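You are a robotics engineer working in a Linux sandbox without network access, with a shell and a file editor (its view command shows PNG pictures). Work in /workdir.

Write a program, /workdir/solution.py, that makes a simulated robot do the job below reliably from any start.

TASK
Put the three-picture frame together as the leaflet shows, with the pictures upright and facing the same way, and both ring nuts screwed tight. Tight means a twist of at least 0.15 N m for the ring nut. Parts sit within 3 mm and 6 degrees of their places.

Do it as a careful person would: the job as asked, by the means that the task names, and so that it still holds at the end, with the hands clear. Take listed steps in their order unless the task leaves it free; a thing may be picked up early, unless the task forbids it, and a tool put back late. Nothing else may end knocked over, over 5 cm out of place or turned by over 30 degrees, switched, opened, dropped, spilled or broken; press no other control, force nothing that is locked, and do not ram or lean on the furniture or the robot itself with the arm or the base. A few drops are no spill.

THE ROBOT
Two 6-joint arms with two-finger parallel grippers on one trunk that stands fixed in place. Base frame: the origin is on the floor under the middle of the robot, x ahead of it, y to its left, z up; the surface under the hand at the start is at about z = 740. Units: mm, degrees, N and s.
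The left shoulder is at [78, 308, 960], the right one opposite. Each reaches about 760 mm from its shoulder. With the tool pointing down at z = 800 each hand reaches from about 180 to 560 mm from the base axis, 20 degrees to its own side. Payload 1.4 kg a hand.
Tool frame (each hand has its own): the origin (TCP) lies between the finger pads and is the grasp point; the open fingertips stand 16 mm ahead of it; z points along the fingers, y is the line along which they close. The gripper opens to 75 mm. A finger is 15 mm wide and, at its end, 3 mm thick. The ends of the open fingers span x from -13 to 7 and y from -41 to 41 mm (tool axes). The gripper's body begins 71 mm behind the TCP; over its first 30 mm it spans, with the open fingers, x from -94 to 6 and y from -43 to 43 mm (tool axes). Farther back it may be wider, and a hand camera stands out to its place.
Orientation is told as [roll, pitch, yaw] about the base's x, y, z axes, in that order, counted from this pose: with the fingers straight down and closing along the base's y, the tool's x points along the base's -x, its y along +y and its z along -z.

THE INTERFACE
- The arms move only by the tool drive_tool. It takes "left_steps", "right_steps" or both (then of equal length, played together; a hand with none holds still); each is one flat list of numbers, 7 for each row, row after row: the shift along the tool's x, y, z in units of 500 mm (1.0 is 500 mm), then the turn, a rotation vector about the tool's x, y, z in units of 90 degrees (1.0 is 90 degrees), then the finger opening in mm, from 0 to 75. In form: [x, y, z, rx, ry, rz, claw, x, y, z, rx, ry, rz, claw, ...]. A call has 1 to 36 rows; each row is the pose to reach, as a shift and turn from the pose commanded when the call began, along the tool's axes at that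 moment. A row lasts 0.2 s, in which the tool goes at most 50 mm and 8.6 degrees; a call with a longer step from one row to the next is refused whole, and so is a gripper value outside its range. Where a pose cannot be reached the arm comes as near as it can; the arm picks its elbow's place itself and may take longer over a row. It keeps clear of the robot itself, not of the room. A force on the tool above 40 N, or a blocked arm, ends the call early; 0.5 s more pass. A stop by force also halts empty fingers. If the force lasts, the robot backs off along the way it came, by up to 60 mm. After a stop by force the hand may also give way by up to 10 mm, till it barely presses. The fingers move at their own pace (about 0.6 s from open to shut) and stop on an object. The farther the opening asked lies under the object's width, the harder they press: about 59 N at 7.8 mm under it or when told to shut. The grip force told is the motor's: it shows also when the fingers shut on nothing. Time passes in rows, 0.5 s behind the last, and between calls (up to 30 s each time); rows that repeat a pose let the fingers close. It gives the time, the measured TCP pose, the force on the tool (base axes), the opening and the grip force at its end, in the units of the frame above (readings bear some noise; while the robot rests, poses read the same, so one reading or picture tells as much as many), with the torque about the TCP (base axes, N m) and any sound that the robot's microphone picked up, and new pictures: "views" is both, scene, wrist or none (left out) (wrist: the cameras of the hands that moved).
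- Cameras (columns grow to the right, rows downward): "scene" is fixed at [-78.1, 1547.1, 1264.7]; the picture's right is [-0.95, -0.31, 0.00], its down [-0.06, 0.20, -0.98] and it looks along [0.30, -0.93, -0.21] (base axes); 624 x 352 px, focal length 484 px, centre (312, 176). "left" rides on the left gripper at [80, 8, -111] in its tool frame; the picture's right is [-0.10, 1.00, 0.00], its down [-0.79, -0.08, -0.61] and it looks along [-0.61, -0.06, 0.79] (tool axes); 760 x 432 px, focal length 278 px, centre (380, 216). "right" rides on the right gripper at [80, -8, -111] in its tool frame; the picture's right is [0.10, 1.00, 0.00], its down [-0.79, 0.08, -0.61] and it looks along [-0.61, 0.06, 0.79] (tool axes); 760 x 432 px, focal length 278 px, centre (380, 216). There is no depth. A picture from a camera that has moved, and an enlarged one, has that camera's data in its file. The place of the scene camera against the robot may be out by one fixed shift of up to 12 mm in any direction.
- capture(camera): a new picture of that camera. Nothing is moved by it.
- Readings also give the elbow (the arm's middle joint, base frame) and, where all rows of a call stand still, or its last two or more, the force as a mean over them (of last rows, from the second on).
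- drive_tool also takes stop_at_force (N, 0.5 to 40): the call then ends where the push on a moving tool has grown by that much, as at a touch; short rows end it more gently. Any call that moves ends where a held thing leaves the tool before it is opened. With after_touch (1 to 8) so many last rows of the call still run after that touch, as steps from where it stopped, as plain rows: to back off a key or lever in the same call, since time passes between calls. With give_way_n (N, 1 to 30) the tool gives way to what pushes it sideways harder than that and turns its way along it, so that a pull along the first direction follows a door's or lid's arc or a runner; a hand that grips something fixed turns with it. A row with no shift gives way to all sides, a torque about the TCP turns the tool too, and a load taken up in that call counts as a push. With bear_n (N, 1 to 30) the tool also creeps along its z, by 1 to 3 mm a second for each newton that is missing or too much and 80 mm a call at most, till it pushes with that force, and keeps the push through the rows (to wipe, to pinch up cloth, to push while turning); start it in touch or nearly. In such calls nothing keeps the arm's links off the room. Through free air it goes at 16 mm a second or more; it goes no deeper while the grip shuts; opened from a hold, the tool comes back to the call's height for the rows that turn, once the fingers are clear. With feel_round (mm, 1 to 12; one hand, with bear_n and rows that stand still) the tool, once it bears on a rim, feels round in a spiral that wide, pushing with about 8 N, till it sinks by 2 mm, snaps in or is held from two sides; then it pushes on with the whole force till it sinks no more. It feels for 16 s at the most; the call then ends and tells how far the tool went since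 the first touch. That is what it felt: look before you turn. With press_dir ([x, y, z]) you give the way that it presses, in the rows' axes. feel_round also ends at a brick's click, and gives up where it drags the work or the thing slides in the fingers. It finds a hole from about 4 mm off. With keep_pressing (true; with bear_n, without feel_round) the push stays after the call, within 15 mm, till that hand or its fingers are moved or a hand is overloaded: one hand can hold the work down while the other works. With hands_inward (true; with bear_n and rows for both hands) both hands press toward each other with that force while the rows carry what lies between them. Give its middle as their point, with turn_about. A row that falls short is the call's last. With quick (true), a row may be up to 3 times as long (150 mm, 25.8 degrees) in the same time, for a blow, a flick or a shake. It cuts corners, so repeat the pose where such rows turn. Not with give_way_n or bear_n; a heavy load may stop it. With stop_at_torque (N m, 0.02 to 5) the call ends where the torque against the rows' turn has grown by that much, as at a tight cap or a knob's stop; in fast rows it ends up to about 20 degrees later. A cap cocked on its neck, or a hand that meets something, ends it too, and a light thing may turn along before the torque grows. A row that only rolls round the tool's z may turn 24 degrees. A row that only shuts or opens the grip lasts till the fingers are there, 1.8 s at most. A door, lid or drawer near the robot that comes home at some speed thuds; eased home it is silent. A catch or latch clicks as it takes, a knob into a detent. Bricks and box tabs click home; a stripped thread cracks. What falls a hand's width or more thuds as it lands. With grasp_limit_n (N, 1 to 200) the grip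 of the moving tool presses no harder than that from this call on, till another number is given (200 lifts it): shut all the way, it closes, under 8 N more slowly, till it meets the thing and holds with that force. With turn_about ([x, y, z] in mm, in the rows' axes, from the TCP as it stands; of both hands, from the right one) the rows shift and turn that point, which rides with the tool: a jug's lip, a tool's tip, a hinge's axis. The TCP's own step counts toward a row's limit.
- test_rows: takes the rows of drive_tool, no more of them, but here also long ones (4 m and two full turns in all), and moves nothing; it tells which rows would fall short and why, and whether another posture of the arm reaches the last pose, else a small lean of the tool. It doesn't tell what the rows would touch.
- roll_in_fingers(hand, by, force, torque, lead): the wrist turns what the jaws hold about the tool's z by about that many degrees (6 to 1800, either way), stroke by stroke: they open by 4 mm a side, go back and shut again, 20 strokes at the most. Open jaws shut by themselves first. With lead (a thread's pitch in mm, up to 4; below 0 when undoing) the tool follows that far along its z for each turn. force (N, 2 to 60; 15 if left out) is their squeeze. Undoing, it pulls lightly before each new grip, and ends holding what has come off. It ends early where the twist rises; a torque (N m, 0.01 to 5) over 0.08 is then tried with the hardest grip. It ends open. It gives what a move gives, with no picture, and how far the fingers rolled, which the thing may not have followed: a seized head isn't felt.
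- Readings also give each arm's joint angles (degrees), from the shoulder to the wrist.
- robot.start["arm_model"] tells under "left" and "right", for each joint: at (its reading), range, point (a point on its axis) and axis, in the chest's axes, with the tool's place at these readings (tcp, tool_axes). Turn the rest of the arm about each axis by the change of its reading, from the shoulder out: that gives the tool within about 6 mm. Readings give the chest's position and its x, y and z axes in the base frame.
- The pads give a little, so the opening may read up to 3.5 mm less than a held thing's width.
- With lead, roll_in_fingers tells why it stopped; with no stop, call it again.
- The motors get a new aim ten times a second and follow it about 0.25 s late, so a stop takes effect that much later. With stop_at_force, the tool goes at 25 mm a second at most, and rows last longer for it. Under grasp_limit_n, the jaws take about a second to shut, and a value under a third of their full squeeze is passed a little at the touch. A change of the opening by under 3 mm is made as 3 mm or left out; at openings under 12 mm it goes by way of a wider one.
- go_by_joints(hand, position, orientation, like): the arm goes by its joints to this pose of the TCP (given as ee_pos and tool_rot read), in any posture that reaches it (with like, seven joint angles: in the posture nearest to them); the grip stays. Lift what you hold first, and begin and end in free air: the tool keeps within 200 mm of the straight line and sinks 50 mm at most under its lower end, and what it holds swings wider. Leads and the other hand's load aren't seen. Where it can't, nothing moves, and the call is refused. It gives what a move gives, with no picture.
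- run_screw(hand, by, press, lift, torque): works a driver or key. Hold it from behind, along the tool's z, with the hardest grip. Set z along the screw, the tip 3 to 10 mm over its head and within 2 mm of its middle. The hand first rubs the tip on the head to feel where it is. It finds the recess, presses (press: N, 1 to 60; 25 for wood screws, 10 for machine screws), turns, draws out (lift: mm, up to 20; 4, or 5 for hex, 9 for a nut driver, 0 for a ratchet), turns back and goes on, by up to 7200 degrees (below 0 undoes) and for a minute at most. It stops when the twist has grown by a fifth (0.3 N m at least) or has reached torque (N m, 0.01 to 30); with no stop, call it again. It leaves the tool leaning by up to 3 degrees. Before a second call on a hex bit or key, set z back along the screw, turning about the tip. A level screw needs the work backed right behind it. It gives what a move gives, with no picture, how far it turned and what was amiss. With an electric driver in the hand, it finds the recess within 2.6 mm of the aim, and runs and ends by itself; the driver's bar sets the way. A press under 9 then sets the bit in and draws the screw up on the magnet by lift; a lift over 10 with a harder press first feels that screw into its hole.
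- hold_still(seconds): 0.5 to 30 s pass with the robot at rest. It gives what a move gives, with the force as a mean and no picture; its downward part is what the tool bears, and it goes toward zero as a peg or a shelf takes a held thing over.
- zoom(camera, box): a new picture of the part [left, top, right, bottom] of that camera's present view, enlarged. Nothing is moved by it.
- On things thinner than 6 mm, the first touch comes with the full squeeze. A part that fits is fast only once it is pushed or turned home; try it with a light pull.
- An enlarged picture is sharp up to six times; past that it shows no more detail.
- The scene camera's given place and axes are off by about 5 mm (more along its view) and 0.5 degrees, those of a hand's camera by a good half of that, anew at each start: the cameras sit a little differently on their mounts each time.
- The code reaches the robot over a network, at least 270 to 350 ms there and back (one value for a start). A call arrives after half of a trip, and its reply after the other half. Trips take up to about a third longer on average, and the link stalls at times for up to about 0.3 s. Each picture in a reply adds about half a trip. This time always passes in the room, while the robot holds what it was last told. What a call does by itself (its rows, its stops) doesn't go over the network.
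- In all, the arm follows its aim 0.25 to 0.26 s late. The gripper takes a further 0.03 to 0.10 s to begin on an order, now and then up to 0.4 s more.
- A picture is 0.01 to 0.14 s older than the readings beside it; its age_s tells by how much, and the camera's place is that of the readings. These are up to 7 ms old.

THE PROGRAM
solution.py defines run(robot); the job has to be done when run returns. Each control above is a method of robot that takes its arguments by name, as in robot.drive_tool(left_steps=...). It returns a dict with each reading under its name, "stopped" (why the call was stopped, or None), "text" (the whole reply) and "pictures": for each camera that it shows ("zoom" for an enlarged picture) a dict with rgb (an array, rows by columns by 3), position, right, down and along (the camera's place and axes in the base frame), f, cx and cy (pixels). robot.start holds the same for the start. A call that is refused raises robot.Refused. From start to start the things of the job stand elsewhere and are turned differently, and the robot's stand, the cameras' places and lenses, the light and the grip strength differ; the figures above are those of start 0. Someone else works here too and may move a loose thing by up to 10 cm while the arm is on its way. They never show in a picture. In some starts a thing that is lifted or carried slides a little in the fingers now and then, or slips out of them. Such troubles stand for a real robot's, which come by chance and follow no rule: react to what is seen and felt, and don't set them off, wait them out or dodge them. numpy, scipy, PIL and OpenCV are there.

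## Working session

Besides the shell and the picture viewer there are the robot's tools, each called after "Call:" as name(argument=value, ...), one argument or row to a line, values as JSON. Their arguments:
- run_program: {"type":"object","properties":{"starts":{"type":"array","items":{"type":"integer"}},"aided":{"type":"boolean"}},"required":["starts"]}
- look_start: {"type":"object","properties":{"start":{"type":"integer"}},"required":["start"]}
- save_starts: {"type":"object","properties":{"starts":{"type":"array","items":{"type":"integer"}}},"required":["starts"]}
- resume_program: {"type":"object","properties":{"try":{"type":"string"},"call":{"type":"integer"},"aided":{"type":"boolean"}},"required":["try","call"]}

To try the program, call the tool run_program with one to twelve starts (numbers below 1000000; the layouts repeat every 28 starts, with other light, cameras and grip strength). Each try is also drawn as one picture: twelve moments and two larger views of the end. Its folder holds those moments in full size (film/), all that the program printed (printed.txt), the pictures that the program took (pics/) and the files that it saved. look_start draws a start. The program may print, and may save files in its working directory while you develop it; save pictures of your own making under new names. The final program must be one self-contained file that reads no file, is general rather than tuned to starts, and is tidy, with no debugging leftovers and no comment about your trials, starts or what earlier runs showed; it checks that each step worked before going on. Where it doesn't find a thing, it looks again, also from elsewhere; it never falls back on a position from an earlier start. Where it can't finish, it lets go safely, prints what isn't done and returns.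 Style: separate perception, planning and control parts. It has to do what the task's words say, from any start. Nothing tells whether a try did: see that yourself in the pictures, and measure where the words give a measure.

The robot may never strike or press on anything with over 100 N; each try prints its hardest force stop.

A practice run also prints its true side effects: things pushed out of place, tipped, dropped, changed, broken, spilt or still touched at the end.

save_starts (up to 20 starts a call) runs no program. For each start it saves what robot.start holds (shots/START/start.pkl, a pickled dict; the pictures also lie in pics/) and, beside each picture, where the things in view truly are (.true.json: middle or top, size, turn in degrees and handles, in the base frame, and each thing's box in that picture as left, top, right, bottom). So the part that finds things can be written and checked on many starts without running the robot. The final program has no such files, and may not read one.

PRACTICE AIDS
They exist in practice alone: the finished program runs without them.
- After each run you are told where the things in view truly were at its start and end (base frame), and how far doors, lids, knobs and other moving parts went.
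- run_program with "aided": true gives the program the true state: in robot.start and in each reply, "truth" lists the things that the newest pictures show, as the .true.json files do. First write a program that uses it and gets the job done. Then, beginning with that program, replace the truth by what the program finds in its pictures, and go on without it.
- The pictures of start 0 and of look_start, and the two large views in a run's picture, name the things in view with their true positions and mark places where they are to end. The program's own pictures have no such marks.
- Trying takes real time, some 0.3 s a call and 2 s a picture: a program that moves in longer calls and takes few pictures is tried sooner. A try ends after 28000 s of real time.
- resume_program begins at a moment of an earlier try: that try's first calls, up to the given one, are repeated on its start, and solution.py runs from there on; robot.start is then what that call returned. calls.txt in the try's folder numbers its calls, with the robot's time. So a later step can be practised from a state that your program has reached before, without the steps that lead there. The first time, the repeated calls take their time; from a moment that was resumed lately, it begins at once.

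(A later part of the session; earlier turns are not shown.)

```bash
cd /workdir; cat src/p40_spot.py src/p50_map.py
```

```text
# ======================================================================================================================
# Perception: spotting things anywhere on the table by their colours
# ======================================================================================================================

@dataclass
class Clue:
    """How a kind of thing is spotted. Points and poses are given from the ground under the thing's middle."""
    colour: str             # shows at the points `inner`
    inner: np.ndarray
    against: str            # does not show at the points `outer`
    outer: np.ndarray
    rests: list             # the poses that the thing may have
    least: float            # the score that a place needs
    support: float = 0.65   # the share of the outline that then has to be found there
    pieces: int = 15        # and the number of its pieces that have to show
    view: float = 0.85      # the share of the points that has to be in view
    step: float = 3         # places are tried on a grid of this size, at these yaws, from `nearest` mm ahead on
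    yaws: range = range(1)
    nearest: float = 220
    level: float = TABLE + 4
    give: float = 2.5       # how far the level, the tilt and the yaw may be off
    sway: float = 0.4
    spin: float = 3.0


def rail_points(height):
    along = np.linspace(-144, 144, 19)
    return ("walnut", lattice((-10, 10), along, height),
            "walnut", np.r_[lattice((-34, 34), along[::3], height), lattice((-8, 0, 8), (-170, -160, 160, 170), height)])


def tray_rim(out):
    return np.r_[lattice((-165 - out, 165 + out), np.linspace(-90, 90, 6), 8), lattice(np.linspace(-140, 140, 8), (-105 - out, 105 + out), 8)]


CLUES = {
    FOOT: Clue(*rail_points(RAIL_TOP - TABLE), [shift(z=RAIL_TOP - TABLE)], 0.7, view=0.7, step=7, yaws=range(-24, 25, 3),
               level=TABLE, give=0.3, sway=0.1),
    HEAD: Clue(*rail_points(14), [shift(y=y) for y in range(-60, 61, 20)], 0.7, support=0.8, step=7, yaws=range(0, 180, 4)),
    TRAY: Clue("pale", tray_rim(-12), "pale", tray_rim(15), [np.eye(4)], 0.65, view=0.7, step=10, yaws=range(-90, 90, 5),
               level=TABLE, give=0.5, sway=0.2),
    LEAFLET: Clue("pale", np.r_[lattice(-90, np.linspace(-195, 195, 9), 10), lattice(-71, np.linspace(-195, 195, 9), 50)],
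                  "pale", np.r_[lattice(-110, np.linspace(-195, 195, 9), 0), lattice(-90, (-250, -230, 230, 250), (10, 30))],
                  [np.eye(4)], 0.6, pieces=13, view=0.6, step=10, yaws=range(-24, 25, 4), nearest=600, level=TABLE, give=1.0, sway=1.0),
    POST: Clue("teal", lattice((-5, 5), (-5, 5), np.linspace(20, 82, 5)), "teal", lattice(0, 0, (-12, -6, 108, 116)),
               [turn(2, yaw) for yaw in range(0, 180, 45)], 0.75, spin=15),
    CARD: Clue("art", lattice(0, np.linspace(-16, 16, 5), np.linspace(26, 46, 4)),
               "tinged", np.r_[lattice(0, (-32, 32), (22, 50, 66)), lattice(0, (-15, 0, 15), 66)],
               [turn(2, yaw) for yaw in (-25, 0, 25)], 0.2, view=0.99, spin=10),
    NUT: Clue("brass", lattice((-8, -3, 3, 8), (-8, -3, 3, 8), 9), "brass", ring_of(circle(30, 10), 9),
              [turn(2, yaw) @ shift(x=-14) @ LYING for yaw in range(0, 360, 40)] + [turn(2, yaw) for yaw in range(0, 180, 45)],
              0.25, pieces=32, view=0.75, sway=7, spin=15),
}
ART_HUES = {"flower": 10.0, "elephant": 55.0, "fish": -130.0}


def chroma(rgb):
    """How red (against green) and how yellow (against blue) colours are, whatever their brightness."""
    return -np.diff(np.log(rgb + 8), axis=-1)


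class Overview:
    """A whole picture, with its colours told against the table's own."""
    RANGE = 580

    def __init__(self, shot, camera):
        self.shot, tones = shot, np.dstack([chroma(shot.smooth), np.log(shot.smooth.mean(2) + 8)])
        pixels = shot.project(apply(inv(camera), lattice(np.arange(280, 640, 10), np.arange(-520, 521, 10), TABLE)))
        samples = shot.lookup(tones, pixels[shot.inside(pixels)])
        wood = np.median(samples[np.argsort(samples[:, :2].sum(1))][int(0.6 * len(samples)):int(0.85 * len(samples))], 0)
        red, yellow, light = np.moveaxis(tones - wood, -1, 0)
        around = cv2.medianBlur(np.clip(128 + 100 * yellow, 0, 255).astype(np.uint8), 41) / 100 - 1.28
        self.colours = {"walnut": np.maximum((red - 0.04) / 0.1, np.minimum((-light - 0.12) / 0.15, (red + 0.14) / 0.06)),
                        "pale": (-red - 0.04) / 0.06, "teal": (-red - 0.3) / 0.15,
                        "art": np.maximum(red - 0.12, -yellow - 0.42) / 0.15, "tinged": np.minimum((red + 0.08) / 0.15, 0.6),
                        "brass": (yellow - around - 0.04) / 0.35}

    def open_view(self, blockers):
        """Which pixels show none of the blockers."""
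        columns, rows = (np.arange(1.5, size, 4) for size in self.shot.size)
        shut = hidden(2000 * self.shot.rays(lattice(rows, columns)[:, ::-1]), blockers).reshape(len(rows), -1)
        return cv2.resize(np.uint8(~shut), self.shot.rgb.shape[1::-1], interpolation=cv2.INTER_NEAREST)

    def guess(self, clue, camera, blockers, taken):
        """The likeliest place on the ground for a thing, away from the places `taken`; None if there is none."""
        shot, spots = self.shot, lattice(np.arange(clue.nearest, 900, clue.step), np.arange(-650, 650, clue.step), clue.level)
        spots = spots[np.linalg.norm(spots - camera[:3, 3], axis=1) < self.RANGE + np.ptp(clue.inner[:, 1]) / 2]
        for place in taken:
            spots = spots[np.linalg.norm((spots - place[:3, 3])[:, :2], axis=1) > 12 + 0.5 * np.ptp(clue.inner[:, :2], axis=0).max()]
        free = self.open_view(blockers)
        colours = [np.float32(np.clip(self.colours[name], 0, 1) * free) for name in (clue.colour, clue.against)]
        best, least = None, clue.least
        for yaw in clue.yaws:
            sums = []
            for points, colour in zip((clue.inner, clue.outer), colours):
                pixels = shot.project(apply(inv(camera), spots)[:, None] + apply(turn(2, yaw), points) @ camera[:3, :3])
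                inside = shot.inside(pixels)
                sums.append([(shot.lookup(image, pixels) * inside).mean(1) for image in (colour, free)])
            (inner, seen), (outer, seen_around) = sums
            scores = (inner / np.maximum(seen, 0.1) - outer / np.maximum(seen_around, 0.3)) * np.sqrt(seen) * (seen + seen_around > 2 * clue.view)
            if len(scores) and scores.max() > least:
                best, least = pose(spots[scores.argmax()]) @ turn(2, yaw), scores.max()
        SCORE[0] = least
        return best


def art_hue(shot, seen):
    """The hue, in degrees, of what is painted on a picture that stands at the pose `seen` in the camera."""
    tones = chroma(shot.lookup(shot.smooth, shot.project(apply(seen, lattice(-2.5, np.arange(-31, 32), np.arange(20, 67))))))
    tones -= np.median(tones[np.argsort(np.linalg.norm(tones, axis=1))[:len(tones) // 3]], 0)
    painted = tones[np.argsort(-np.linalg.norm(tones, axis=1))[:len(tones) // 5]]
    return np.degrees(np.arctan2(*np.median(painted, 0)[::-1]))


# ======================================================================================================================
# Perception: one Kalman filter over the errors of both arms and the poses of all things
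# ======================================================================================================================

class Hand:
    """Where a tool truly is: its arm's readings, put right by what has been learned of that arm.

    The errors are a nudge of each joint's seat, the joints' sag under the arm's weight, their backlash, a nudge of
    the tool that holds only near the present posture, and a nudge of the camera on its mount.
    """
    SEATS, SAG, BACKLASH, DRIFT, MOUNT = slice(0, 36), slice(36, 42), slice(42, 48), slice(48, 54), slice(54, 60)
    USUAL_TORQUES = np.array([0, 9, 5.5, 0.4, 0, 0])
    DRIFT_DOUBT = spread([0.8] * 3, [0.2] * 3)
    DOUBT = block_diag(spread(9, 3, 4, 0.6, 0.6, 0.8), spread(0.5, 0.4, 0.5, 0.3, 1.0, 0.2), spread(0.5, 0.4, 1.0, 0.2, 0.8, 0.25),
                       spread(0.5, 0.4, 2.4, 0.1, 2.0, 0.1), spread(1.3, 0.4, 0.5, 1.4, 0.25, 0.1), spread(1.3, 1.8, 4.0, 0.25, 0.1, 1.7),
                       spread(0.01, 0.04, 0.4, 0.4, 0.5, 0.01), spread(0.04, 0.03, 0.03, 0.02, 0.04, 0.03),
                       DRIFT_DOUBT, spread([2.6] * 3, [0.25] * 3))

    def __init__(self, side):
        self.side, self.block = side, None
        self.errors = np.zeros(len(self.DOUBT))
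        self.errors[self.BACKLASH] = 0.13, 0.03, 0.0, 0.0, 0.06, 0.03
        self.reading, self.play, self.opening = None, np.zeros(6), WIDEST

    @property
    def joints(self):
        return self.reading + self.errors[self.BACKLASH] * self.play

    def links(self, q):
        sag = self.errors[self.SAG] * (weight_torques(self.side, q) - self.USUAL_TORQUES)
        return links(self.side, q + sag, pose(JOINT_PLACES) @ nudge(self.errors[self.SEATS].reshape(6, 6)))

    def tool_at(self, q):
        return self.links(q)[..., 6, :, :] @ nudge(self.errors[self.DRIFT])

    def joints_for(self, T):
        """The joint angles that truly put the tool at T; NaN where it cannot be reached."""
        q = joints_for(self.side, T, loosely=True)
        for last in (False, False, True):
            q = joints_for(self.side, tool_at(self.side, q) @ inv(self.tool_at(q)) @ T, loosely=not last)
        return q

    @property
    def pose(self):
        return self.tool_at(self.joints)

    @property
    def mount(self):
        return camera_mount(self.side) @ nudge(self.errors[self.MOUNT])

    @property
    def camera(self):
        return self.pose @ self.mount

    def jacobian(self, size):
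        poses, J = self.links(self.joints), joint_jacobian(self.side, self.joints)
        seats = [adjoint(inv(poses[6]) @ joint @ inv(rotation)) for joint, rotation in zip(poses, joint_turns(self.side, self.joints))]
        load = weight_torques(self.side, self.joints) - self.USUAL_TORQUES
        H = np.zeros((6, size))
        H[:, self.block] = np.hstack(seats + [J * load, J * self.play, np.eye(6), np.zeros((6, 6))])
        return H

    def camera_jacobian(self, size):
        H = adjoint(inv(self.mount)) @ self.jacobian(size)
        H[:, self.block][:, self.MOUNT] = np.eye(6)
        return H

    def correct(self, step):
        self.errors += step


class Thing:
    """A thing of some kind, at a place on its carrier: a hand, another thing, or None for the table."""

    def __init__(self, kind, place, carrier=None):
        self.kind, self.place, self.carrier, self.block = kind, place, carrier, None

    @property
    def pose(self):
        return self.place if self.carrier is None else self.carrier.pose @ self.place

    def jacobian(self, size):
        H = np.zeros((6, size)) if self.carrier is None else adjoint(inv(self.place)) @ self.carrier.jacobian(size)
        H[:, self.block] = np.eye(6)
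        return H

    def correct(self, step):
        self.place = self.place @ nudge(step)


class Map:
    """The two hands, the things, and the joint covariance of all that is unknown about them."""

    def __init__(self):
        self.P, self.things = np.zeros((0, 0)), []
        self.hands = {side: Hand(side) for side in SENSE}
        for hand in self.hands.values():
            self._enter(hand, Hand.DOUBT)

    def _enter(self, body, doubt):
        body.block = slice(len(self.P), len(self.P) + len(doubt))
        self.P = block_diag(self.P, doubt)

    def add(self, kind, place, doubt, carrier=None):
        thing = Thing(kind, place, carrier)
        self._enter(thing, doubt)
        self.things.append(thing)
        return thing

    def remove(self, thing):
        """Takes a thing off the map, with all that rides on it."""
        for rider in [rider for rider in self.things if rider.carrier is thing]:
            self.remove(rider)
        self.things.remove(thing)
        self.P = np.delete(np.delete(self.P, thing.block, 0), thing.block, 1)
        for other in self.things:
            if other.block.start > thing.block.start:
                other.block = slice(other.block.start - 6, other.block.stop - 6)

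    def put(self, thing, place, doubt, carrier=None):
        """Forgets what was known of a thing's place and starts from this one."""
        thing.place, thing.carrier = place, carrier
        self.P[thing.block], self.P[:, thing.block] = 0, 0
        self.P[thing.block, thing.block] = doubt

    def hand_over(self, thing, carrier):
        """Lets a thing ride on another carrier from now on, where it is."""
        place, H = (thing.pose, thing.jacobian(len(self.P))) if carrier is None else self.relative(thing, carrier)[:2]
        self.P[thing.block] = H @ self.P
        self.P[:, thing.block] = self.P @ H.T
        thing.place, thing.carrier = place, carrier

    def loosen(self, thing, doubt):
        self.P[thing.block, thing.block] += doubt

    def moved(self, hand, degrees):
        """The error that was local to a hand's posture fades as the arm leaves that posture."""
        keep = np.exp(-degrees / 30)
        drift = slice(hand.block.start + Hand.DRIFT.start, hand.block.start + Hand.DRIFT.stop)
        hand.errors[Hand.DRIFT] *= keep
        self.P[drift] *= keep
        self.P[:, drift] *= keep
        self.P[drift, drift] += (1 - keep ** 2) * Hand.DRIFT_DOUBT

    def jolted(self, hand):
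        """A hand that bears on something lies a little elsewhere than its joints tell."""
        self.P[hand.block, hand.block][Hand.DRIFT, Hand.DRIFT] += Hand.DRIFT_DOUBT

    def _correct(self, step):
        for body in [*self.hands.values(), *self.things]:
            body.correct(step[body.block])

    def _update(self, H, gain, pull):
        """A Kalman step in information form: `pull` is the measurement times its information `gain`.
        Returns the matrix that turned the pull into the correction."""
        lever = self.P @ H.T @ np.linalg.inv(np.eye(len(H)) + gain @ H @ self.P @ H.T)
        self.P = self.P - lever @ gain @ H @ self.P
        self.P = (self.P + self.P.T) / 2
        self._correct(lever @ pull)
        return lever

    def relative(self, body, base):
        """A body's pose on another body, the rows that tie its nudge to the state, and its covariance."""
        place = inv(base.pose) @ body.pose
        H = body.jacobian(len(self.P)) - adjoint(inv(place)) @ base.jacobian(len(self.P))
        return place, H, H @ self.P @ H.T

    def expect(self, body, hand):
        """The same for a body's pose in a hand's camera."""
        seen = inv(hand.camera) @ body.pose
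        H = body.jacobian(len(self.P)) - adjoint(inv(seen)) @ hand.camera_jacobian(len(self.P))
        return seen, H, H @ self.P @ H.T + 1e-6 * np.eye(6)

    def saw(self, body, hand, fit, error):
        """Takes in a fit that was made with the present expectation as its prior, and whose shape has this error.

        From afar the size of a thing tells little of its distance. Like pictures err alike, so a fit counts for
        little where the map knows better already. A second step makes up for the curvature of a large correction.
        """
        seen, H, doubt = self.expect(body, hand)
        ray = inv(seen)[:3, 3]
        if np.linalg.norm(ray) > 280:
            error = error + np.pad(np.outer(unit(ray), unit(ray)), (0, 3)) * (2.5 * (np.linalg.norm(ray) - 280) / body.kind.size) ** 2
        temper = np.linalg.inv(10 * np.eye(6) + fit.information @ error)
        news = np.linalg.matrix_power(temper @ fit.information @ doubt, 2)
        temper = (np.eye(6) - np.linalg.inv(np.eye(6) + news)) @ temper
        gain, pull = temper @ fit.information, temper @ (fit.information + np.linalg.inv(doubt)) @ offset(seen, fit.seen)
        lever = self._update(H, gain, pull)
        self._correct(lever @ gain @ offset(inv(hand.camera) @ body.pose, seen @ nudge(H @ lever @ pull)))

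    def glimpsed(self, thing, hand, mm, degrees):
        """Takes in that a thing shows in the direction, and with the yaw, that it has on the map."""
        seen, H, _ = self.expect(thing, hand)
        ray = unit(inv(seen)[:3, 3])
        up = thing.pose[2, :3]
        self._update(H, block_diag((np.eye(3) - np.outer(ray, ray)) / mm ** 2, np.outer(up, up) / degrees ** 2), np.zeros(6))

    def rests(self, thing, point, height, sigma, base=None):
        """Takes in that a point of a thing is at this height, over the floor or over another thing's origin."""
        place, H = (thing.pose, thing.jacobian(len(self.P))) if base is None else self.relative(thing, base)[:2]
        row = np.r_[place[2, :3], np.radians(np.cross(point, place[2, :3]))][None] @ H
        self._update(row, np.eye(1) / sigma ** 2, np.array([height - apply(place, point)[2]]) / sigma ** 2)

    def blockers(self, hand, but=None):
        """What may hide something from a hand's camera."""
        back = inv(hand.camera)
        found = [(back @ other.pose, gripper_boxes(other.opening), 0.7 if other is hand else 4.0)
                 for other in self.hands.values() if other is not but]
        return found + [(back @ thing.pose, thing.kind.screen, 0.5) for thing in self.things if thing is not but]
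```

```bash
cd /workdir; cat src/p60_plan.py src/p61_grips.py src/p85_survey.py
```

```text
# ======================================================================================================================
# Planning: clearance, routes and viewpoints
# ======================================================================================================================

class Trouble(Exception):
    """A step cannot go on as planned."""


Grip = namedtuple("Grip", "tool width opening cost sink final", defaults=[0.0, True])
Move = namedtuple("Move", "cost hand grip place final")

TRUNK = np.array([((-300, -440, 0), (160, 440, 880)), ((-300, -380, 0), (115, 380, 1100))], float)
ARM_BOXES = {1: np.array([((-45, -45, -45), (45, 45, 309))], float), 2: np.array([((-45, -45, -45), (290, 45, 105))], float)}


def box_distance(points, boxes):
    """How far points lie outside the nearest box; below zero inside one."""
    beyond = np.maximum(boxes[:, 0] - points[..., None, :], points[..., None, :] - boxes[:, 1])
    return (np.linalg.norm(np.maximum(beyond, 0), axis=-1) + np.minimum(beyond.max(-1), 0)).min(-1)


def strain(q):
    """How near a posture is to a straight elbow or to the end of a joint's range; infinite where there is none."""
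    room = np.minimum(q - JOINT_RANGES[0], JOINT_RANGES[1] - q) / (15, 15, 45, 15, 15, 12)
    return np.nan_to_num(np.square(np.maximum(1 - room, 0)).sum(-1), nan=np.inf)


def joint_path(side, corners, length=32.0, degrees=6.0):
    """Joint angles, row by row, along straight joint-space legs; the tool starts and stops softly."""
    fine = np.concatenate([np.linspace(a, b, 40)[bool(k):] for k, (a, b) in enumerate(zip(corners, corners[1:]))])
    steps = offset(tool_at(side, fine[:-1]), tool_at(side, fine[1:]))
    rows = np.r_[0, np.cumsum(np.maximum(np.linalg.norm(steps[:, :3], axis=1) / length, np.linalg.norm(steps[:, 3:], axis=1) / degrees))]
    pace = np.ones(int(rows[-1]) + 3)
    pace[[0, -1]], pace[[1, -2]] = 0.3, 0.7
    marks = np.cumsum(pace) / pace.sum() * rows[-1]
    return np.stack([np.interp(marks, rows, column) for column in fine.T], 1)


class Planner:
    """Finds poses and routes that are within reach and clear of everything on the map."""
    DETOUR = 0.45

    def __init__(self, world):
        self.world = world

    def clearance(self, T, balls, but=()):
        """For each pose, the gap between balls that ride on it and the table and the things that are not carried."""
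        points = apply(T, balls[:, :3])
        gap = points[..., 2] - TABLE + FLOOR_GIVE
        for thing in self.world.things:
            if thing not in but and not isinstance(thing.carrier, Hand):
                local = apply(inv(thing.pose), points)
                around = np.array([thing.kind.bounds[:, 0].min(0), thing.kind.bounds[:, 1].max(0)])
                near = np.all((local > around[0] - 90) & (local < around[1] + 90), -1)
                gap[near] = np.minimum(gap[near], box_distance(local[near], thing.kind.bounds))
        return (gap - balls[:, 3]).min(-1)

    def elbow_room(self, hand, q):
        """For each posture, the gap between the hand with its forearm and the rest of the robot."""
        poses = hand.links(q)
        balls = gripper_balls(hand.opening)[::3]
        forearm = np.array([(x, 0, 55) for x in (60, 130, 190, 245)], float)
        points = np.concatenate([apply(poses[:, 6], balls[:, :3]), apply(poses[:, 2], forearm)], 1)
        other = next(h for h in self.world.hands.values() if h is not hand)
        theirs = other.links(other.joints)
        bulk = np.array([((-94, -62, -260), (110, 62, -50)), ((-60, -50, -50), (8, 50, 16))], float)
        gap = np.min([box_distance(apply(inv(theirs[k]), points), boxes) for k, boxes in {6: bulk, **ARM_BOXES}.items()], 0)
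        gap = (gap - np.r_[balls[:, 3], [45] * 4]).min(1)
        return np.minimum(gap, (box_distance(points[:, :-4], TRUNK) - balls[:, 3]).min(1))

    def bulk(self, hand):
        """The balls of a hand and of what it carries."""
        loads = [np.c_[apply(t.place, t.kind.balls[:, :3]), t.kind.balls[:, 3]] for t in self.world.things if t.carrier is hand]
        return np.concatenate([gripper_balls(hand.opening)] + loads)

    def raised(self, hand, q, height):
        """Postures that take the tool straight up, and draw it in toward the shoulder where it has to be."""
        T = tool_at(hand.side, q)
        inward = unit((shoulder(hand.side) - T[:3, 3]) * (1, 1, 0))
        for drawn in (0, 0.3, 0.6, 1.0):
            way = joints_for(hand.side, pose(np.outer(np.linspace(0, height, 1 + height // 25), drawn * inward + EZ)) @ T)
            if np.isfinite(way).all():
                return [q, *way[1:]]
        return [q]

    def route(self, hand, goal):
        """Joint angles that lead to the posture `goal`, over the things if the straight way is not clear."""
        if not np.isfinite(goal).all():
            raise Trouble(f"the {hand.side} arm cannot reach")
        start, balls = hand.joints, self.bulk(hand)
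        ends = np.minimum(self.clearance(hand.tool_at(np.array([start, goal])), balls), 20)
        options = []
        for first, last in sorted(itertools.product((0, 50, 100, 150), repeat=2), key=sum):
            corners = self.raised(hand, start, first) + self.raised(hand, goal, last)[::-1]
            probe = joint_path(hand.side, corners, 8.0, 3.0)
            poses = hand.tool_at(probe)
            aside = [np.linalg.norm(poses[:, :2, 3] - poses[k, :2, 3], axis=1) + np.abs(probe - probe[k])[:, 4:].max(1) for k in (0, -1)]
            wanted = np.minimum(np.minimum(ends[0] + 0.3 * aside[0], ends[1] + 0.3 * aside[1]) - 2, 20) - 20 * (aside[0] < 5)
            short = max((wanted - self.clearance(poses, balls)).max(), (15 - self.elbow_room(hand, probe[::3])).max())
            if short <= 0:
                return joint_path(hand.side, corners)
            options.append((short, corners))
        short, corners = min(options, key=lambda option: option[0])
        note('ROUTE short', short)
        if short > 10:
            raise Trouble(f"the {hand.side} arm has no clear way")
        return joint_path(hand.side, corners)

    def viewpoint(self, hand, point, distance, wanted=None, room=25.0):
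        """A posture in which the camera sees a point past the fingertips, if given looking along `wanted`."""
        azimuth = np.degrees(np.arctan2(*(point - shoulder(hand.side))[1::-1]))
        swing, lean, roll, far = (g.ravel() for g in np.meshgrid(np.arange(-90, 91, 30), np.arange(-10, 71, 10),
                                                                 np.arange(-90, 91, 30), (1.0, 1.25, 1.6)))
        R = turn(2, azimuth + swing) @ turn(1, -lean) @ turn(2, roll) @ FINGERS_DOWN
        ray = unit(np.array([-0.36, 0, 1]))
        poses = pose(point) @ R @ pose(-hand.mount[:3, 3] - np.outer(distance * far, ray))
        q = hand.joints_for(poses)
        cost = 0.5 * strain(q) + np.abs(q - hand.joints).max(1) / 150 + 2 * (far - 1)
        cost += 3 * (1 - ((R[:, :3, :3] @ ray) @ unit(np.atleast_2d((0.5, 0, -1) if wanted is None else wanted)).T).max(1))
        balls = self.bulk(hand)
        screens = [(hand.camera @ seen, boxes, grow) for seen, boxes, grow in self.world.blockers(hand, hand)]
        for k in np.argsort(np.nan_to_num(cost, nan=np.inf))[:min(200, np.isfinite(cost).sum())]:
            back = inv(poses[k] @ hand.mount)
            sight = apply(back, [point])
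            if (self.clearance(poses[k:k + 1], balls)[0] > room and self.elbow_room(hand, q[k:k + 1])[0] > 40
                    and not hidden(sight - 30 * unit(sight), [(back @ T, boxes, grow) for T, boxes, grow in screens])[0]):
                return q[k]
        raise Trouble(f"the {hand.side} camera cannot be brought there")

    def effort(self, hand, places, grips, but=(), gap=3.0):
        """How awkward each grip is on a thing at these places (the first is where it is taken or let go), with the
        hand's way in and way up; infinite where it is impossible."""
        tools = stack([places])[None] @ stack([grip.tool for grip in grips])[:, None]
        ways = np.concatenate([tools, tools[:, :1] @ shift(z=-45), shift(z=25) @ tools[:, -1:]], 1)
        strains = strain(hand.joints_for(ways))
        cost = strains.mean(1) + 3 * strains[:, :-2].max(1)
        for k in np.flatnonzero(np.isfinite(cost)):
            balls = gripper_balls(grips[k].opening)
            room = min(self.clearance(ways[k], balls, but).min(), self.clearance(ways[k, :1], gripper_balls(grips[k].width + 6), but)[0],
                       (box_distance(apply(ways[k], balls[:, :3]), TRUNK) - balls[:, 3]).min() - 12)
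            cost[k] += np.inf if room < gap else 0.2 * np.exp((gap - room) / 5)
        return cost

    def next_move(self, thing, grips, goals, spots=(), shunned=()):
        """The first move on the easiest way to one of the goals, by way of spots on the table where that is needed:
        the cost of the whole way, the hand, the grip, and where to put the thing. Tool poses near the shunned
        ones have failed before."""
        hands = list(self.world.hands.values())
        own = [thing] + [rider for rider in self.world.things if rider.carrier is thing]

        def efforts(places, but):
            return np.array([[self.effort(hand, place, grips, but) for hand in hands] for place in places])

        here = efforts([thing.pose], [thing])[0] + [grip.cost for grip in grips]
        for tool in shunned:
            here += 0.5 * np.exp(-np.square(offset(tool, thing.pose @ stack([grip.tool for grip in grips])) / 20).sum(1))
        keep = [k for k, grip in enumerate(grips) if grip.final or k in np.argsort(here.min(0))[:12]]
        grips, here = [grips[k] for k in keep], here[:, keep]
        base = np.array([grip.cost if grip.final else np.inf for grip in grips])
        places, there, rest = list(goals), efforts(goals, own) + np.where(np.isfinite(base), 0, np.inf), np.zeros(len(goals))
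        if (here + there).min() > self.DETOUR and len(spots):
            places, there = places + list(spots), np.concatenate([there, efforts(spots, own)])
            rest = np.r_[rest, np.full(len(spots), np.inf)]
            for _ in range(3):
                onward = (there + rest[:, None, None]).min(0) + base
                rest[len(goals):] = (there[len(goals):] + onward).min((1, 2)) + self.DETOUR
        total = here + there + rest[:, None, None]
        place, hand, grip = np.unravel_index(total.argmin(), total.shape)
        return Move(total.min(), hands[hand], grips[grip], stack([places[place]])[0], place < len(goals))


def grip_at(point, frame, lean, bite=0.0):
    """The tool's pose with its fingers `lean` degrees off the frame's -z, and `point` `bite` mm ahead of the TCP."""
    return pose(point) @ frame @ turn(1, -lean) @ FINGERS_DOWN @ shift(z=-bite)


def post_grips():
    by_grooves = [Grip(grip_at((0, 0, 70), turn(2, yaw), lean), 17.9, 42, (lean - 15) ** 2 / 4000 + 0.4 * (lean < 0))
                  for yaw in (0, 180) for lean in range(-30, 51, 10)]
    by_faces = [Grip(grip_at((0, 0, 70), turn(2, yaw), lean), 20.0, 42, 0.1 + (lean - 5) ** 2 / 2500 + 0.4 * (lean < 0))
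                for yaw in (90, 270) for lean in range(-30, 51, 10)]
    return by_grooves + by_faces


def card_grips():
    return [Grip(grip_at((0, 0, 60), np.eye(4), lean, 8), 70.0, WIDEST, (lean - 25) ** 2 / 5000) for lean in range(10, 61, 5)]


def head_grips():
    return [Grip(grip_at((0, 0, 8), turn(2, yaw) @ shift(x=along), lean, 11.5 - lean / 12), 34.0, 56, (lean - 20) ** 2 / 3000 + (along / 130) ** 2)
            for yaw in (90, 270) for along in (0, -35, -70) for lean in range(0, 41, 10)]


def lying_tool(point, frame, lean, width, height):
    """The tool's pose on a point of a nut that lies as LYING tells, with the lowest fingertip this high."""
    tool = grip_at(apply(LYING, point), frame, lean, 10)
    tips = apply(tool, gripper_balls(width + 6)[:, :3])
    lowest = tips[np.abs(tips[:, 2] - tips[:, 2].min()) < 0.5].mean(0)
    aside = (apply(LYING, point) - lowest) @ frame[:3, 0] * frame[:3, 0] * (1, 1, 0) * min(abs(lean) / 30, 1) * (0.6 if lean > 0 else 0.3)
    return inv(LYING) @ pose(aside) @ shift(z=height - lowest[2]) @ tool


def lying_nut_grips():
    """Grips across the barrel, the higher ones for a nut next to a rim, and across the edges of the ring."""
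    grips = []
    for yaw, skew, lean, roll in itertools.product((0, 180), (-30, -15, 0, 15, 30), (-12, 0, 15, 30, 42), (-30, -15, 0, 15, 30)):
        for height in (1.5, 6.5) if abs(roll) < 20 else (1.0,):
            tool = lying_tool((0, 0, 6), turn(2, yaw + skew) @ turn(0, roll), lean, 16.0, height - 0.1 * abs(roll) * (height > 5))
            cost = (lean ** 2 + 3 * roll ** 2 + 4 * skew ** 2) / 12000 + 0.3 * (height > 5)
            grips.append(Grip(tool, 16.0 + abs(skew) / 8, 30, cost, 0.0, skew == 0 and abs(roll) < 20 and height < 5))
    return grips + [Grip(lying_tool(RING, turn(2, 0), -32, 24.0, 0.7), 24.0, 42, 0.15, 1.5)]


def standing_nut_grips():
    return [turning_grip(yaw, lean) for yaw in (0, 70, 90, 110, 180, 250, 270, 290) for lean in (10, 20, 30, 40)]


def turning_grip(yaw, lean):
    """A grip from above on an upright nut: on its barrel, or at a yaw of 0 or 180 on the edges of its ring."""
    return Grip(grip_at((0, 0, 7), turn(2, yaw), lean, 16), 16.0 if yaw % 180 else 24.0, 44, lean ** 2 / 8000 + 0.1 * (yaw % 180 == 0))


# ======================================================================================================================
# Control: taking stock of the table
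# ======================================================================================================================

class Surveyor(Worker):
    """Looks over the table, from one outlook after another, till all things of the job are on the map."""
    STOCK = {FOOT: 1, LEAFLET: 1, HEAD: 1, POST: 4, CARD: 3, TRAY: 2, NUT: 2}
    # For the left hand, and mirrored for the right one: the TCP's place, its forward lean and its yaw.
    OUTLOOKS = (((330, 90, 1010, 18, -10), (300, 340, 1020, 12, 0), (350, 280, 1000, 28, 0)),
                ((420, 200, 960, 15, -20), (280, 430, 980, 25, -15), (430, 300, 960, 20, 0)),
                ((270, 200, 990, 0, 0), (360, 20, 980, 10, -25), (300, 480, 1000, 10, 20), (400, 420, 980, 30, 10)))

    def every(self, kind):
        return [thing for thing in self.world.things if thing.kind is kind]

    def missing(self):
        return [kind for kind, count in self.STOCK.items() if len(self.every(kind)) < count]

    def loose(self, kind):
        """The things of a kind that are not yet part of the frame."""
        return [thing for thing in self.every(kind) if not isinstance(thing.carrier, Thing)]

    def survey(self):
        """Forgets what stands on the table, apart from the frame, and finds it anew."""
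        for thing in [thing for thing in self.world.things if thing.carrier is None and thing.kind not in (FOOT, HOLDER)]:
            self.world.remove(thing)
        self.shunned = self.shunned[-6:]
        for outlooks in self.OUTLOOKS:
            for hand in self.hands:
                for x, y, z, lean, yaw in outlooks:
                    if self.missing() or outlooks is self.OUTLOOKS[0]:
                        side = -SENSE[hand.side]
                        self.go(hand, joints_for(hand.side, shift(x, side * y, z) @ turn(2, side * yaw) @ turn(1, -lean) @ FINGERS_DOWN))
                        self.scan(hand)
                self.park(hand)
        for thing in [thing for thing in self.world.things if thing.kind in (POST, CARD, HEAD) and thing.carrier is None]:
            self.world.rests(thing, (0, 0, 0), self.floor_under(thing), 0.5)
        for tray in self.every(TRAY):
            for y in (-40, 50) * bool(tray.pose[1, 3] > 0):
                self.world.add(PEG, turn(2, 180 * (tray.pose[0, 0] < 0)) @ shift(70, y, 5), 1e-4 * np.eye(6), tray)

    def floor_under(self, thing):
        return TABLE + 5 * any(np.all(np.abs(apply(inv(tray.pose), thing.pose[:3, 3])[:2]) < (160, 100)) for tray in self.every(TRAY))

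    def inspect(self, thing):
        """Finds a small thing anew from close by, along with what is around it."""
        point = apply(thing.pose, thing.kind.middle)
        hand = self.left if point[1] > 0 else self.right
        self.park(self.other(hand))
        self.world.remove(thing)
        for wanted in ((0.5, 0, -1), (0.4, 0.7, -1), (0.4, -0.7, -1)):
            self.go(hand, self.planner.viewpoint(hand, point, 260, np.array(wanted), 50))
            self.scan(hand)
            if thing.kind not in self.missing():
                return self.every(thing.kind)[-1]
        raise Trouble(f"the {thing.kind.name} is not where it was")

    def scan(self, hand):
        """Checks the large things that are known in the hand's whole picture, and looks for the missing ones."""
        shot = self.eyes[hand].shoot()
        for kind in (FOOT, HEAD, POST, TRAY, LEAFLET):
            for thing in self.every(kind):
                if np.linalg.norm(thing.pose[:3, 3] - hand.camera[:3, 3]) < Overview.RANGE:
                    self.eyes[hand].fit(shot, thing)
        overview = Overview(shot, hand.camera)
        for kind in self.missing():
            tried = []
            while kind in self.missing() and len(tried) < 8:
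                ground = self.guess(hand, overview, kind, tried)
                if ground is None:
                    break
                tried.append(ground)
                self.discover(hand, kind, ground)

    def guess(self, hand, overview, kind, tried):
        """The likeliest place for a thing that is neither tried nor taken by a known thing."""
        back = inv(hand.camera)
        blockers = self.world.blockers(hand)[:2] + [(back @ thing.pose, thing.kind.bounds, 3.0) for thing in self.world.things if thing.kind is not TRAY]
        taken = tried + [thing.pose for thing in self.every(kind) if kind is TRAY]
        return overview.guess(CLUES[kind], hand.camera, blockers, taken)

    def suppose(self, hand, kind, ground, rest):
        """Puts a thing on the map as it was glimpsed, with the holder, collar or stand that it comes in."""
        clue, lever = CLUES[kind], adjoint(inv(rest))
        thing = self.world.add(kind, ground @ rest, lever @ spread(1000, 1000, clue.give, clue.sway, clue.sway, 300) @ lever.T)
        self.world.glimpsed(thing, hand, 1.3 * clue.step, clue.spin)
        if kind in SUPPORTS:
            self.world.add(SUPPORTS[kind], np.eye(4), 1e-4 * np.eye(6), thing)
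        return thing

    def discover(self, hand, kind, ground):
        """Looks closely at a place where a thing may be, and keeps the thing on the map if its outline is there."""
        eye, clue, fits = self.eyes[hand], CLUES[kind], []
        shot = eye.shoot(np.concatenate([apply(ground @ rest, corners_of(box)) for rest in clue.rests for box in kind.bounds]), 12)
        for rest in clue.rests:
            thing = self.suppose(hand, kind, ground, rest)
            fits.append(eye.trial(shot, thing))
            self.world.remove(thing)
        fit, rest = max(zip(fits, clue.rests), key=lambda pair: pair[0].found * pair[0].support * pair[0].pieces / (pair[0].pieces + 10))
        note_discovery(hand, kind, shot, ground, fit, fits, hand.camera @ fit.seen @ inv(rest), self.world.blockers(hand))
        if fit.found and fit.support > clue.support and fit.pieces >= clue.pieces:
            turned = yaw_of(inv(ground) @ hand.camera @ fit.seen @ inv(rest))
            thing = self.suppose(hand, kind, ground @ turn(2, turned), rest)
            self.world.saw(thing, hand, fit, kind.shape.error)
            if kind is CARD:
                thing.hue = art_hue(shot, fit.seen)
```

```bash
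cd /workdir; cat src/p80_skills.py src/p99_run.py src/dev_base.py src/dev_truth.py src/dev_full.py
```

```text
# ======================================================================================================================
# Control: skills
# ======================================================================================================================

Lookout = namedtuple("Lookout", "hand joints")


class Worker:
    """Looks at things, takes them, carries them and lowers them into places."""

    def __init__(self, robot):
        self.world = Map()
        self.link, self.planner = Link(robot, self.world), Planner(self.world)
        self.left, self.right = self.hands = tuple(self.world.hands.values())
        self.arms = {hand: Arm(self.link, hand) for hand in self.hands}
        self.eyes = {hand: Eye(self.link, hand) for hand in self.hands}
        self.move, self.home, self.shunned = None, None, []

    def other(self, hand):
        return self.left if hand is self.right else self.right

    def go(self, hand, q):
        self.arms[hand].follow(self.planner.route(hand, q))

    def park(self, hand):
        q = joints_for(hand.side, shift(260, -430 * SENSE[hand.side], 1000) @ FINGERS_DOWN)
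        if np.abs(q - hand.joints).max() > 3:
            self.go(hand, q)

    def calibrate(self, hand):
        """Finds where the camera sits on the hand, from the fingers that it sees."""
        for opening in (30, 48):
            self.arms[hand].set_jaws(opening)
            shot = self.eyes[hand].shoot(apply(hand.pose, [(0, -opening / 2, 5), (0, opening / 2, 5)]))
            self.eyes[hand].fit(shot, hand, finger_shape(hand.opening))

    def look(self, hand, thing, *others, frame=None, margin=10.0):
        """Fits a thing, and others with it, in the closest picture of it (or of the points `frame`) that the camera
        gives from where it is. Tells whether the thing was found."""
        shot = self.eyes[hand].shoot(apply(thing.pose, thing.kind.balls[:, :3]) if frame is None else frame, margin)
        return [self.eyes[hand].fit(shot, body).found for body in (*others, thing)][-1]

    def look_from(self, lookouts, frames, thing, *others, margin=10.0):
        """The same for several frames from each lookout; a lookout without joint angles is where its hand is."""
        def way(lookout):
            return 0 if lookout.joints is None else np.abs(lookout.joints - lookout.hand.joints).max()

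        found = []
        for lookout in sorted(lookouts, key=way):
            if way(lookout) > 3:
                self.go(*lookout)
            found.append(any([self.look(lookout.hand, thing, *others, frame=frame, margin=margin) for frame in frames]))
        return found

    def take(self, hand, thing, grip):
        arm = self.arms[hand]
        self.park(self.other(hand))
        arm.set_jaws(grip.opening, 1)
        self.go(hand, hand.joints_for(thing.pose @ grip.tool @ shift(z=-45)))
        self.shunned.append(thing.pose @ grip.tool)
        if not self.look(hand, thing, margin=15):
            self.world.loosen(thing, spread([3] * 3, [3] * 3))
            if not self.look(hand, thing, margin=25):
                raise Trouble(f"the {thing.kind.name} is not where it was")
        room = min((grip.opening - grip.width) / 2 - 1.5, 3.0)
        for _ in range(4):
            arm.glide(thing.pose @ grip.tool @ shift(z=-22), pace=8, learn=0.7)
            self.look(hand, thing)
            note('  near', offset(thing.pose @ grip.tool @ shift(z=-22), hand.pose))
            if abs(offset(hand.pose, thing.pose @ grip.tool @ shift(z=-22))[1]) < room:
                break
            arm.glide(thing.pose @ grip.tool @ shift(z=-40), pace=10, learn=0)
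        arm.glide(shift(z=-grip.sink) @ thing.pose @ grip.tool, pace=7, learn=0)
        for rider in self.world.things:
            if rider.carrier is thing:
                self.world.hand_over(rider, None)
        miss, self.home = offset(thing.pose @ grip.tool, hand.pose), thing.pose
        arm.set_jaws(0, 2)
        note('take', thing.kind.name, hand.side, 'miss', miss, 'width', hand.opening)
        if not -5.0 < hand.opening - grip.width < 1.5:
            raise Trouble(f"the {thing.kind.name} is not in the fingers")
        lever = adjoint(grip.tool)
        self.world.put(thing, inv(grip.tool @ nudge(miss * (1, 0, 1, 0, 1, 0))), lever @ (spread(2, 1, 2, 5, 8, 5) if thing.kind is NUT else spread(1, 0.3, 1, 0.4, 1.5, 0.4)) @ lever.T, hand)
        arm.glide(shift(z=25) @ hand.pose, pace=8, learn=0)
        self.check_hold(thing)
        self.shunned.pop()

    def check_hold(self, thing, *others, lookouts=(), frames=(None,)):
        """Looks at a thing in the fingers, where it may have slid."""
        lever = adjoint(inv(thing.place))
        for slide, margin in ((spread(0.3, 0.05, 0.3, 0.1, 0.5, 0.1), 10), (spread(4, 0.3, 4, 1, 8, 1), 25)):
            self.world.loosen(thing, lever @ slide @ lever.T)
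            found = self.look_from(lookouts or [Lookout(thing.carrier, None)], frames, thing, *others, margin=margin)
            if all(found):
                break
        if not any(found):
            raise Trouble(f"the {thing.kind.name} is not seen in the fingers")

    def carry(self, thing, place):
        self.go(thing.carrier, thing.carrier.joints_for(place @ inv(thing.place)))

    def let_go(self, thing, opening, base=None):
        hand = thing.carrier
        self.world.hand_over(thing, base)
        self.world.loosen(thing, spread([1] * 3, [1] * 3))
        self.arms[hand].set_jaws(opening, 3)
        self.arms[hand].glide(hand.pose @ shift(z=-40), pace=10, learn=0)

    def put_down(self, thing, place, opening):
        hand = thing.carrier
        self.carry(thing, shift(z=20) @ place)
        self.check_hold(thing)
        for depth in (5, 9, 13):
            self.arms[hand].glide(shift(z=-depth) @ place @ inv(thing.place), pace=4, learn=0)
            note('put down', depth, thing.pose[:3, 3] - place[:3, 3])
            if thing.pose[2, 3] - place[2, 3] > 2.5 - depth:
                break
        self.let_go(thing, opening)

    def fetch(self, thing, grips, goals, spots=()):
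        """Gets a thing into a hand in such a way that it can be brought to one of the goals."""
        for _ in range(5):
            if thing.carrier is None:
                self.move = move = self.planner.next_move(thing, grips, goals, spots, self.shunned)
                note('move', thing.kind.name, '%.2f' % move.cost, move.hand.side, 'lean %.0f' % (180 - tilt_of(move.grip.tool)), move.grip.width, move.place[:3, 3], move.final)
                if not np.isfinite(move.cost):
                    break
                self.take(move.hand, thing, move.grip)
            if self.move.final:
                return self.move
            self.put_down(thing, self.move.place, self.move.grip.opening)
            self.world.loosen(thing, spread([1] * 3, [2] * 3))
            self.look(self.move.hand, thing)
        raise Trouble(f"no way was found to take the {thing.kind.name}")

    def held(self):
        return next((thing for thing in self.world.things if isinstance(thing.carrier, Hand)), None)

    def draw_clear(self, hand):
        """Takes a hand straight up, till it is clear of everything along with what it holds."""
        poses = shift(z=np.arange(0.0, 121, 10)) @ hand.pose
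        poses = poses[np.minimum.accumulate(np.isfinite(hand.joints_for(poses)).all(1))]
        clear = np.flatnonzero(self.planner.clearance(poses, self.planner.bulk(hand)) > 15) if len(poses) else []
        if len(poses) > 1 and 0 not in clear:
            self.arms[hand].glide(poses[clear[0] if len(clear) else -1], pace=8, learn=0)

    def aim(self, thing, base, place, points, look, within, height=8.0):
        """Hovers a held thing over its pose `place` on `base`, such that a dip of the shoulder brings its `points`
        `within` so many mm (along x and y) of where they are then. `look()` brings the map up to date.
        Returns the degrees of dip for each mm, and the height that the thing hovers at."""
        hand = thing.carrier
        arm, joints = self.arms[hand], [0, 1, 2, 5][:2 + len(points)]

        def misses(q):
            now, lower = (apply(inv(base.pose) @ hand.tool_at(q + dip * np.eye(6)[1]) @ thing.place, points) for dip in (0, 1))
            away = now - apply(place, points)
            aside = (away - (lower - now) * away[:, 2:] / (lower - now)[:, 2:])[:, :2]
            return np.r_[(aside / within).ravel(), (away[:, 2].min() - height) / 3], (now - lower)[:, 2].mean()

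        arm.glide(*(base.pose @ shift(z=np.array([height + 10, height + 2])) @ place @ inv(thing.place)), about=apply(thing.place, points).mean(0))
        look()
        trims, fresh = 0, True
        while trims < 14:
            miss = misses(hand.joints)[0]
            note('  aim', trims, 'seen' if fresh else '    ', miss[:-1].reshape(-1, 2).ravel() * np.tile(within, len(points)), 'h %.1f' % (height + 3 * miss[-1]), offset(base.pose @ place, thing.pose)[3:])
            if np.abs(miss).max() < 1 + 0.06 * trims:
                if fresh:
                    break
                look()
                fresh = True
                continue
            J = np.array([misses(hand.joints + 0.1 * np.eye(6)[k])[0] - miss for k in joints]).T / 0.1
            choices = [list(some) for count in range(1, len(joints) + 1) for some in itertools.combinations(range(len(joints)), count)]
            steps = [-np.linalg.solve(J[:, some].T @ J[:, some] + 0.05 * np.eye(len(some)), J[:, some].T @ miss) for some in choices]
            best = np.argmin([np.linalg.norm(miss + J[:, some] @ step) + 0.3 * len(some) for some, step in zip(choices, steps)])
            step = np.eye(6)[joints][choices[best]].T @ np.clip(steps[best], -3, 3)
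            before = hand.joints
            arm.trim(step)
            note('      trim', step, hand.joints - before - step)
            trims, fresh = trims + 1, False
        miss, sink = misses(hand.joints)
        return 1 / sink, height + 3 * miss[-1]

    def peck(self, thing, base, place, points, look, within, depth):
        rate, height = self.aim(thing, base, place, points, look, within)
        self.arms[thing.carrier].dip(rate * (height + depth))
        note('  PECK c%d' % CALLS[0], *(apply(inv(base.pose) @ thing.pose, points) - apply(place, points)))
        return rate

    def lower(self, thing, base, places, about=(0, 0, 0), pace=4.0):
        self.arms[thing.carrier].glide(*(base.pose @ stack(places) @ inv(thing.place)), about=apply(thing.place, about), pace=pace, learn=0)
def run(robot):
    job = Assembly(robot)
    steps = job.steps()
    while steps and job.attempt(steps[0][1]):
        step_done(job, steps[0][0])
        steps.pop(0)
    job.leave()
    print("Not done: " + "; ".join(name for name, _ in steps) + "." if steps else "The frame is put together.")
import pickle, traceback, time
np.set_printoptions(precision=2, suppress=True, linewidth=200)
VIEWS = []; NOTES = []
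def note(*a):
    NOTES.append(' '.join(str(x) for x in a))
_fit = Eye.fit
def fit_logged(self, shot, body, shape=None, *a, **k):
    seen, _, doubt = self.world.expect(body, self.hand); bl = self.world.blockers(self.hand, body); t0 = time.process_time()
    f = _fit(self, shot, body, shape, *a, **k)
    name = 'fingers' if isinstance(body, Hand) else body.kind.name
    if not hasattr(shot, 'jpg'): shot.jpg = cv2.imencode('.jpg', shot.rgb[..., ::-1], [1, 97, cv2.IMWRITE_JPEG_SAMPLING_FACTOR, cv2.IMWRITE_JPEG_SAMPLING_FACTOR_444])[1]
    VIEWS.append(dict(jpg=shot.jpg, f=shot.f, cx=shot.centre[0] + .5, cy=shot.centre[1] + .5, name=name, side=self.hand.side, expected=seen, doubt=doubt, blockers=bl,
                      seen=f.seen, support=f.support, found=f.found, opening=self.hand.opening, camera=self.hand.camera, reading=self.hand.reading.copy(), call=CALLS[0]))
    note('  v%d' % (len(VIEWS) - 1), self.hand.side[0], name, 'z%.1f' % (shot.f / 278), 'sup %.2f' % f.support, f.pieces, '' if f.found else 'LOST', offset(seen, f.seen), 'sd', np.sqrt(np.diag(doubt)).round(1), '%.1fs' % (time.process_time() - t0))
    return f
Eye.fit = fit_logged
CALLS = [0]; TRUTH = {}
_call = Link.call
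def call_logged(self, control, **k):
    CALLS[0] += 1
    r = _call(self, control, **k)
    if r.get('truth'): TRUTH['last'] = r['truth']
    if r.get('stopped'): note('STOP', CALLS[0], r['stopped'][:110])
    for key in r:
        if not key.startswith(('left_', 'right_', 'chest', 'time', 'text', 'truth', 'pictures', 'stopped')) and 'allow' not in key and key != 'taken' and control != 'zoom': note('KEY', CALLS[0], key, str(r[key])[:150])
    return r
Link.call = call_logged
def dump():
    pickle.dump(VIEWS, open('views.pkl', 'wb')); open('notes.txt', 'w').write('\n'.join(NOTES) + '\n')
def truths(robot):
    T = {}
    for t in robot.start['truth']: T.setdefault(t['name'], []).append(t)
    return T
def true_pose(t, kind, sign=1):
    return pose(t['centre']) @ turn(2, t['yaw'] + 90) @ turn(1, sign * t['tilt']) @ pose(-kind.middle)
LOG = []
_send = Arm.send
def send_logged(self, poses, jaws=None, **options):
    r = _send(self, poses, jaws, **options); s = self.side
    LOG.append(dict(call=CALLS[0], side=s, cmd=self.commanded.copy(), q=self.hand.reading.copy(), F=r[s + '_force'], M=r[s + '_moment'], w=r[s + '_grip_width'], g=r[s + '_gripper_force'], t=r['time']))
    return r
Arm.send = send_logged
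_dump = dump
def dump():
    _dump(); pickle.dump(LOG, open('log.pkl', 'wb'))
np.set_printoptions(formatter={'float_kind': lambda x: '%.2f' % x})
def note(*a): NOTES.append(' '.join('%.2f' % x if isinstance(x, float) else str(x) for x in a))
def truth_survey(w):
    seen = {}
    for h in w.hands: w.park(h); w.calibrate(h)
    for h in w.hands:
        for x, y in ((450, 260), (520, 60)):
            w.go(h, w.planner.viewpoint(h, np.array([x, -SENSE[h.side] * y, 750.]), 400, room=150)); w.eyes[h].shoot()
            for t in TRUTH['last']: seen[t['name'], tuple(t['centre'])] = t
        w.park(h)
    W = w.world; w.posts, w.nuts, w.cards, w.trays = [], [], {}, []
    for (n, c), t in seen.items():
        if n == 'foot rail': w.foot = W.add(FOOT, shift(c[0], c[1], RAIL_TOP), spread(2, 2, .3, .1, .1, .5))
        flat = spread(2, 2, .3, .3, .3, 3)
        if n == 'grooved post': w.posts.append(W.add(POST, true_pose(t, POST), flat)); W.add(COLLAR, np.eye(4), 1e-4 * np.eye(6), w.posts[-1])
        if n.endswith('picture'): w.cards[n.split()[1]] = o = W.add(CARD, true_pose(t, CARD), flat); W.add(STAND, np.eye(4), 1e-4 * np.eye(6), o)
        if n == 'head rail': w.head = W.add(HEAD, true_pose(t, HEAD) @ turn(2, 0), flat)
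        if n == 'ring nut': w.nuts.append(W.add(NUT, true_pose(t, NUT, -1) @ turn(2, 180), spread([2] * 3, [4] * 3)))
        if n.endswith('tray'): w.trays.append(W.add(TRAY, shift(c[0], c[1], TABLE) @ turn(2, t['yaw'] + 90), np.eye(6)))
        if n == 'frame post tray':
            for y in (-40, 50): W.add(PEG, shift(70, y, 5), np.eye(6), w.trays[-1])
        if n == 'picture frame leaflet': W.add(Kind('leaflet', None, [((-70, -215, 0), (70, 215, 270))]), shift(c[0], c[1], TABLE) @ turn(2, t['yaw'] + 90), np.eye(6))
def truth_of(name, near):
    c = [t for t in TRUTH.get('last', []) if t['name'] == name]
    t = min(c, key=lambda t: np.linalg.norm(np.array(t['centre']) - near)) if c else None
    return t and (t['centre'], t['yaw'], t['tilt'])
import copy
class _P(pickle.Pickler):
    def persistent_id(self, o):
        if isinstance(o, Kind): return ('kind', o.name, o.bounds)
        if o is ROBOT[0]: return ('robot',)
        if isinstance(o, type) and globals().get(o.__name__) is o: return ('class', o.__name__)
class _U(pickle.Unpickler):
    def persistent_load(self, p):
        if p[0] == 'robot': return ROBOT[0]
        if p[0] == 'class': return globals()[p[1]]
        return next((k for k in globals().values() if isinstance(k, Kind) and k.name == p[1]), None) or Kind(p[1], None, p[2])
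ROBOT = [None]
def checkpoint(w, name):
    ROBOT[0] = w.link.robot; note('CHECKPOINT', name, 'call', CALLS[0])
    with open(name + '.pkl', 'wb') as f: _P(f).dump((w, CALLS[0]))
def restore(robot, blob):
    import io, base64, zlib
    ROBOT[0] = robot; w, CALLS[0] = _U(io.BytesIO(zlib.decompress(base64.b64decode(blob)))).load(); return w
SCORE = [0]
NAMES = {'foot rail': 'foot rail', 'leaflet': 'leaflet', 'tray': 'tray', 'head rail': 'head rail', 'post': 'grooved post', 'picture': ' picture', 'ring nut': 'ring nut'}
def note_discovery(hand, kind, shot, ground, fit, fits, seen, blockers):
    shot.jpg = cv2.imencode('.jpg', shot.rgb[..., ::-1], [1, 97, cv2.IMWRITE_JPEG_SAMPLING_FACTOR, cv2.IMWRITE_JPEG_SAMPLING_FACTOR_444])[1]
    VIEWS.append(dict(jpg=shot.jpg, f=shot.f, cx=shot.centre[0] + .5, cy=shot.centre[1] + .5, name=kind.name, side=hand.side, expected=inv(hand.camera) @ ground @ CLUES[kind].rests[0], doubt=np.eye(6), blockers=blockers,
                      seen=fit.seen, support=fit.support, found=True, opening=hand.opening, camera=hand.camera, reading=hand.reading.copy(), call=CALLS[0], ground=ground))
    tr = [t for t in TRUTH.get('last', []) if t['name'].endswith(NAMES[kind.name])]
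    t = min(tr, key=lambda t: np.hypot(*(ground[:2, 3] - t['centre'][:2]))) if tr else None
    note('D v%d' % (len(VIEWS) - 1), hand.side[0], kind.name, 'score %.2f' % SCORE[0], '' if fit.found else 'LOST', 'sup', np.sort([f.support for f in fits])[::-1][:3], fit.pieces, 'at %d,%d' % tuple(ground[:2, 3]),
         'tilt %.0f' % tilt_of(seen), 'dz %.0f' % (seen[2, 3] - ground[2, 3]), 'true %.0f' % np.hypot(*(ground[:2, 3] - t['centre'][:2])) if t else '')
ALL = {}
_call2 = Link.call
def call_truth(self, control, **k):
    r = _call2(self, control, **k)
    for t in r.get('truth') or []: ALL[t['name'], tuple(t['centre'])] = t
    return r
Link.call = call_truth
def report(w):
    for th in w.world.things:
        if th.kind.name in NAMES:
            c = apply(th.pose, th.kind.middle); tr = [t for t in ALL.values() if t['name'].endswith(NAMES[th.kind.name])]
            t = min(tr, key=lambda t: np.hypot(*(c[:2] - t['centre'][:2]))) if tr else None
            if t: note('R', th.kind.name, c - t['centre'], 'yaw %.0f' % wrap(yaw_of(th.pose) - t['yaw'] - 90, 180), 'tilt %.0f/%d' % (tilt_of(th.pose), t['tilt']), t['name'][:14] if th.kind is CARD else '', '%.0f' % th.hue if th.kind is CARD else '')
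            else: note('R', th.kind.name, c, yaw_of(th.pose))
    note('R missing', [k.name for k in w.missing()])

_run = run
def step_done(job, name):
    note('DONE c%d' % CALLS[0], 't%d' % LOG[-1]['t'], name); checkpoint(job, 'c%d' % CALLS[0]); NOTES.pop(); dump_notes()
def on_trouble(job): pass
def dump_notes(): open('notes.txt', 'w').write('\n'.join(NOTES) + '\n')
def run(robot):
    try: _run(robot)
    except Exception: traceback.print_exc(); note('CRASH', traceback.format_exc()[-300:])
    finally: dump()
```

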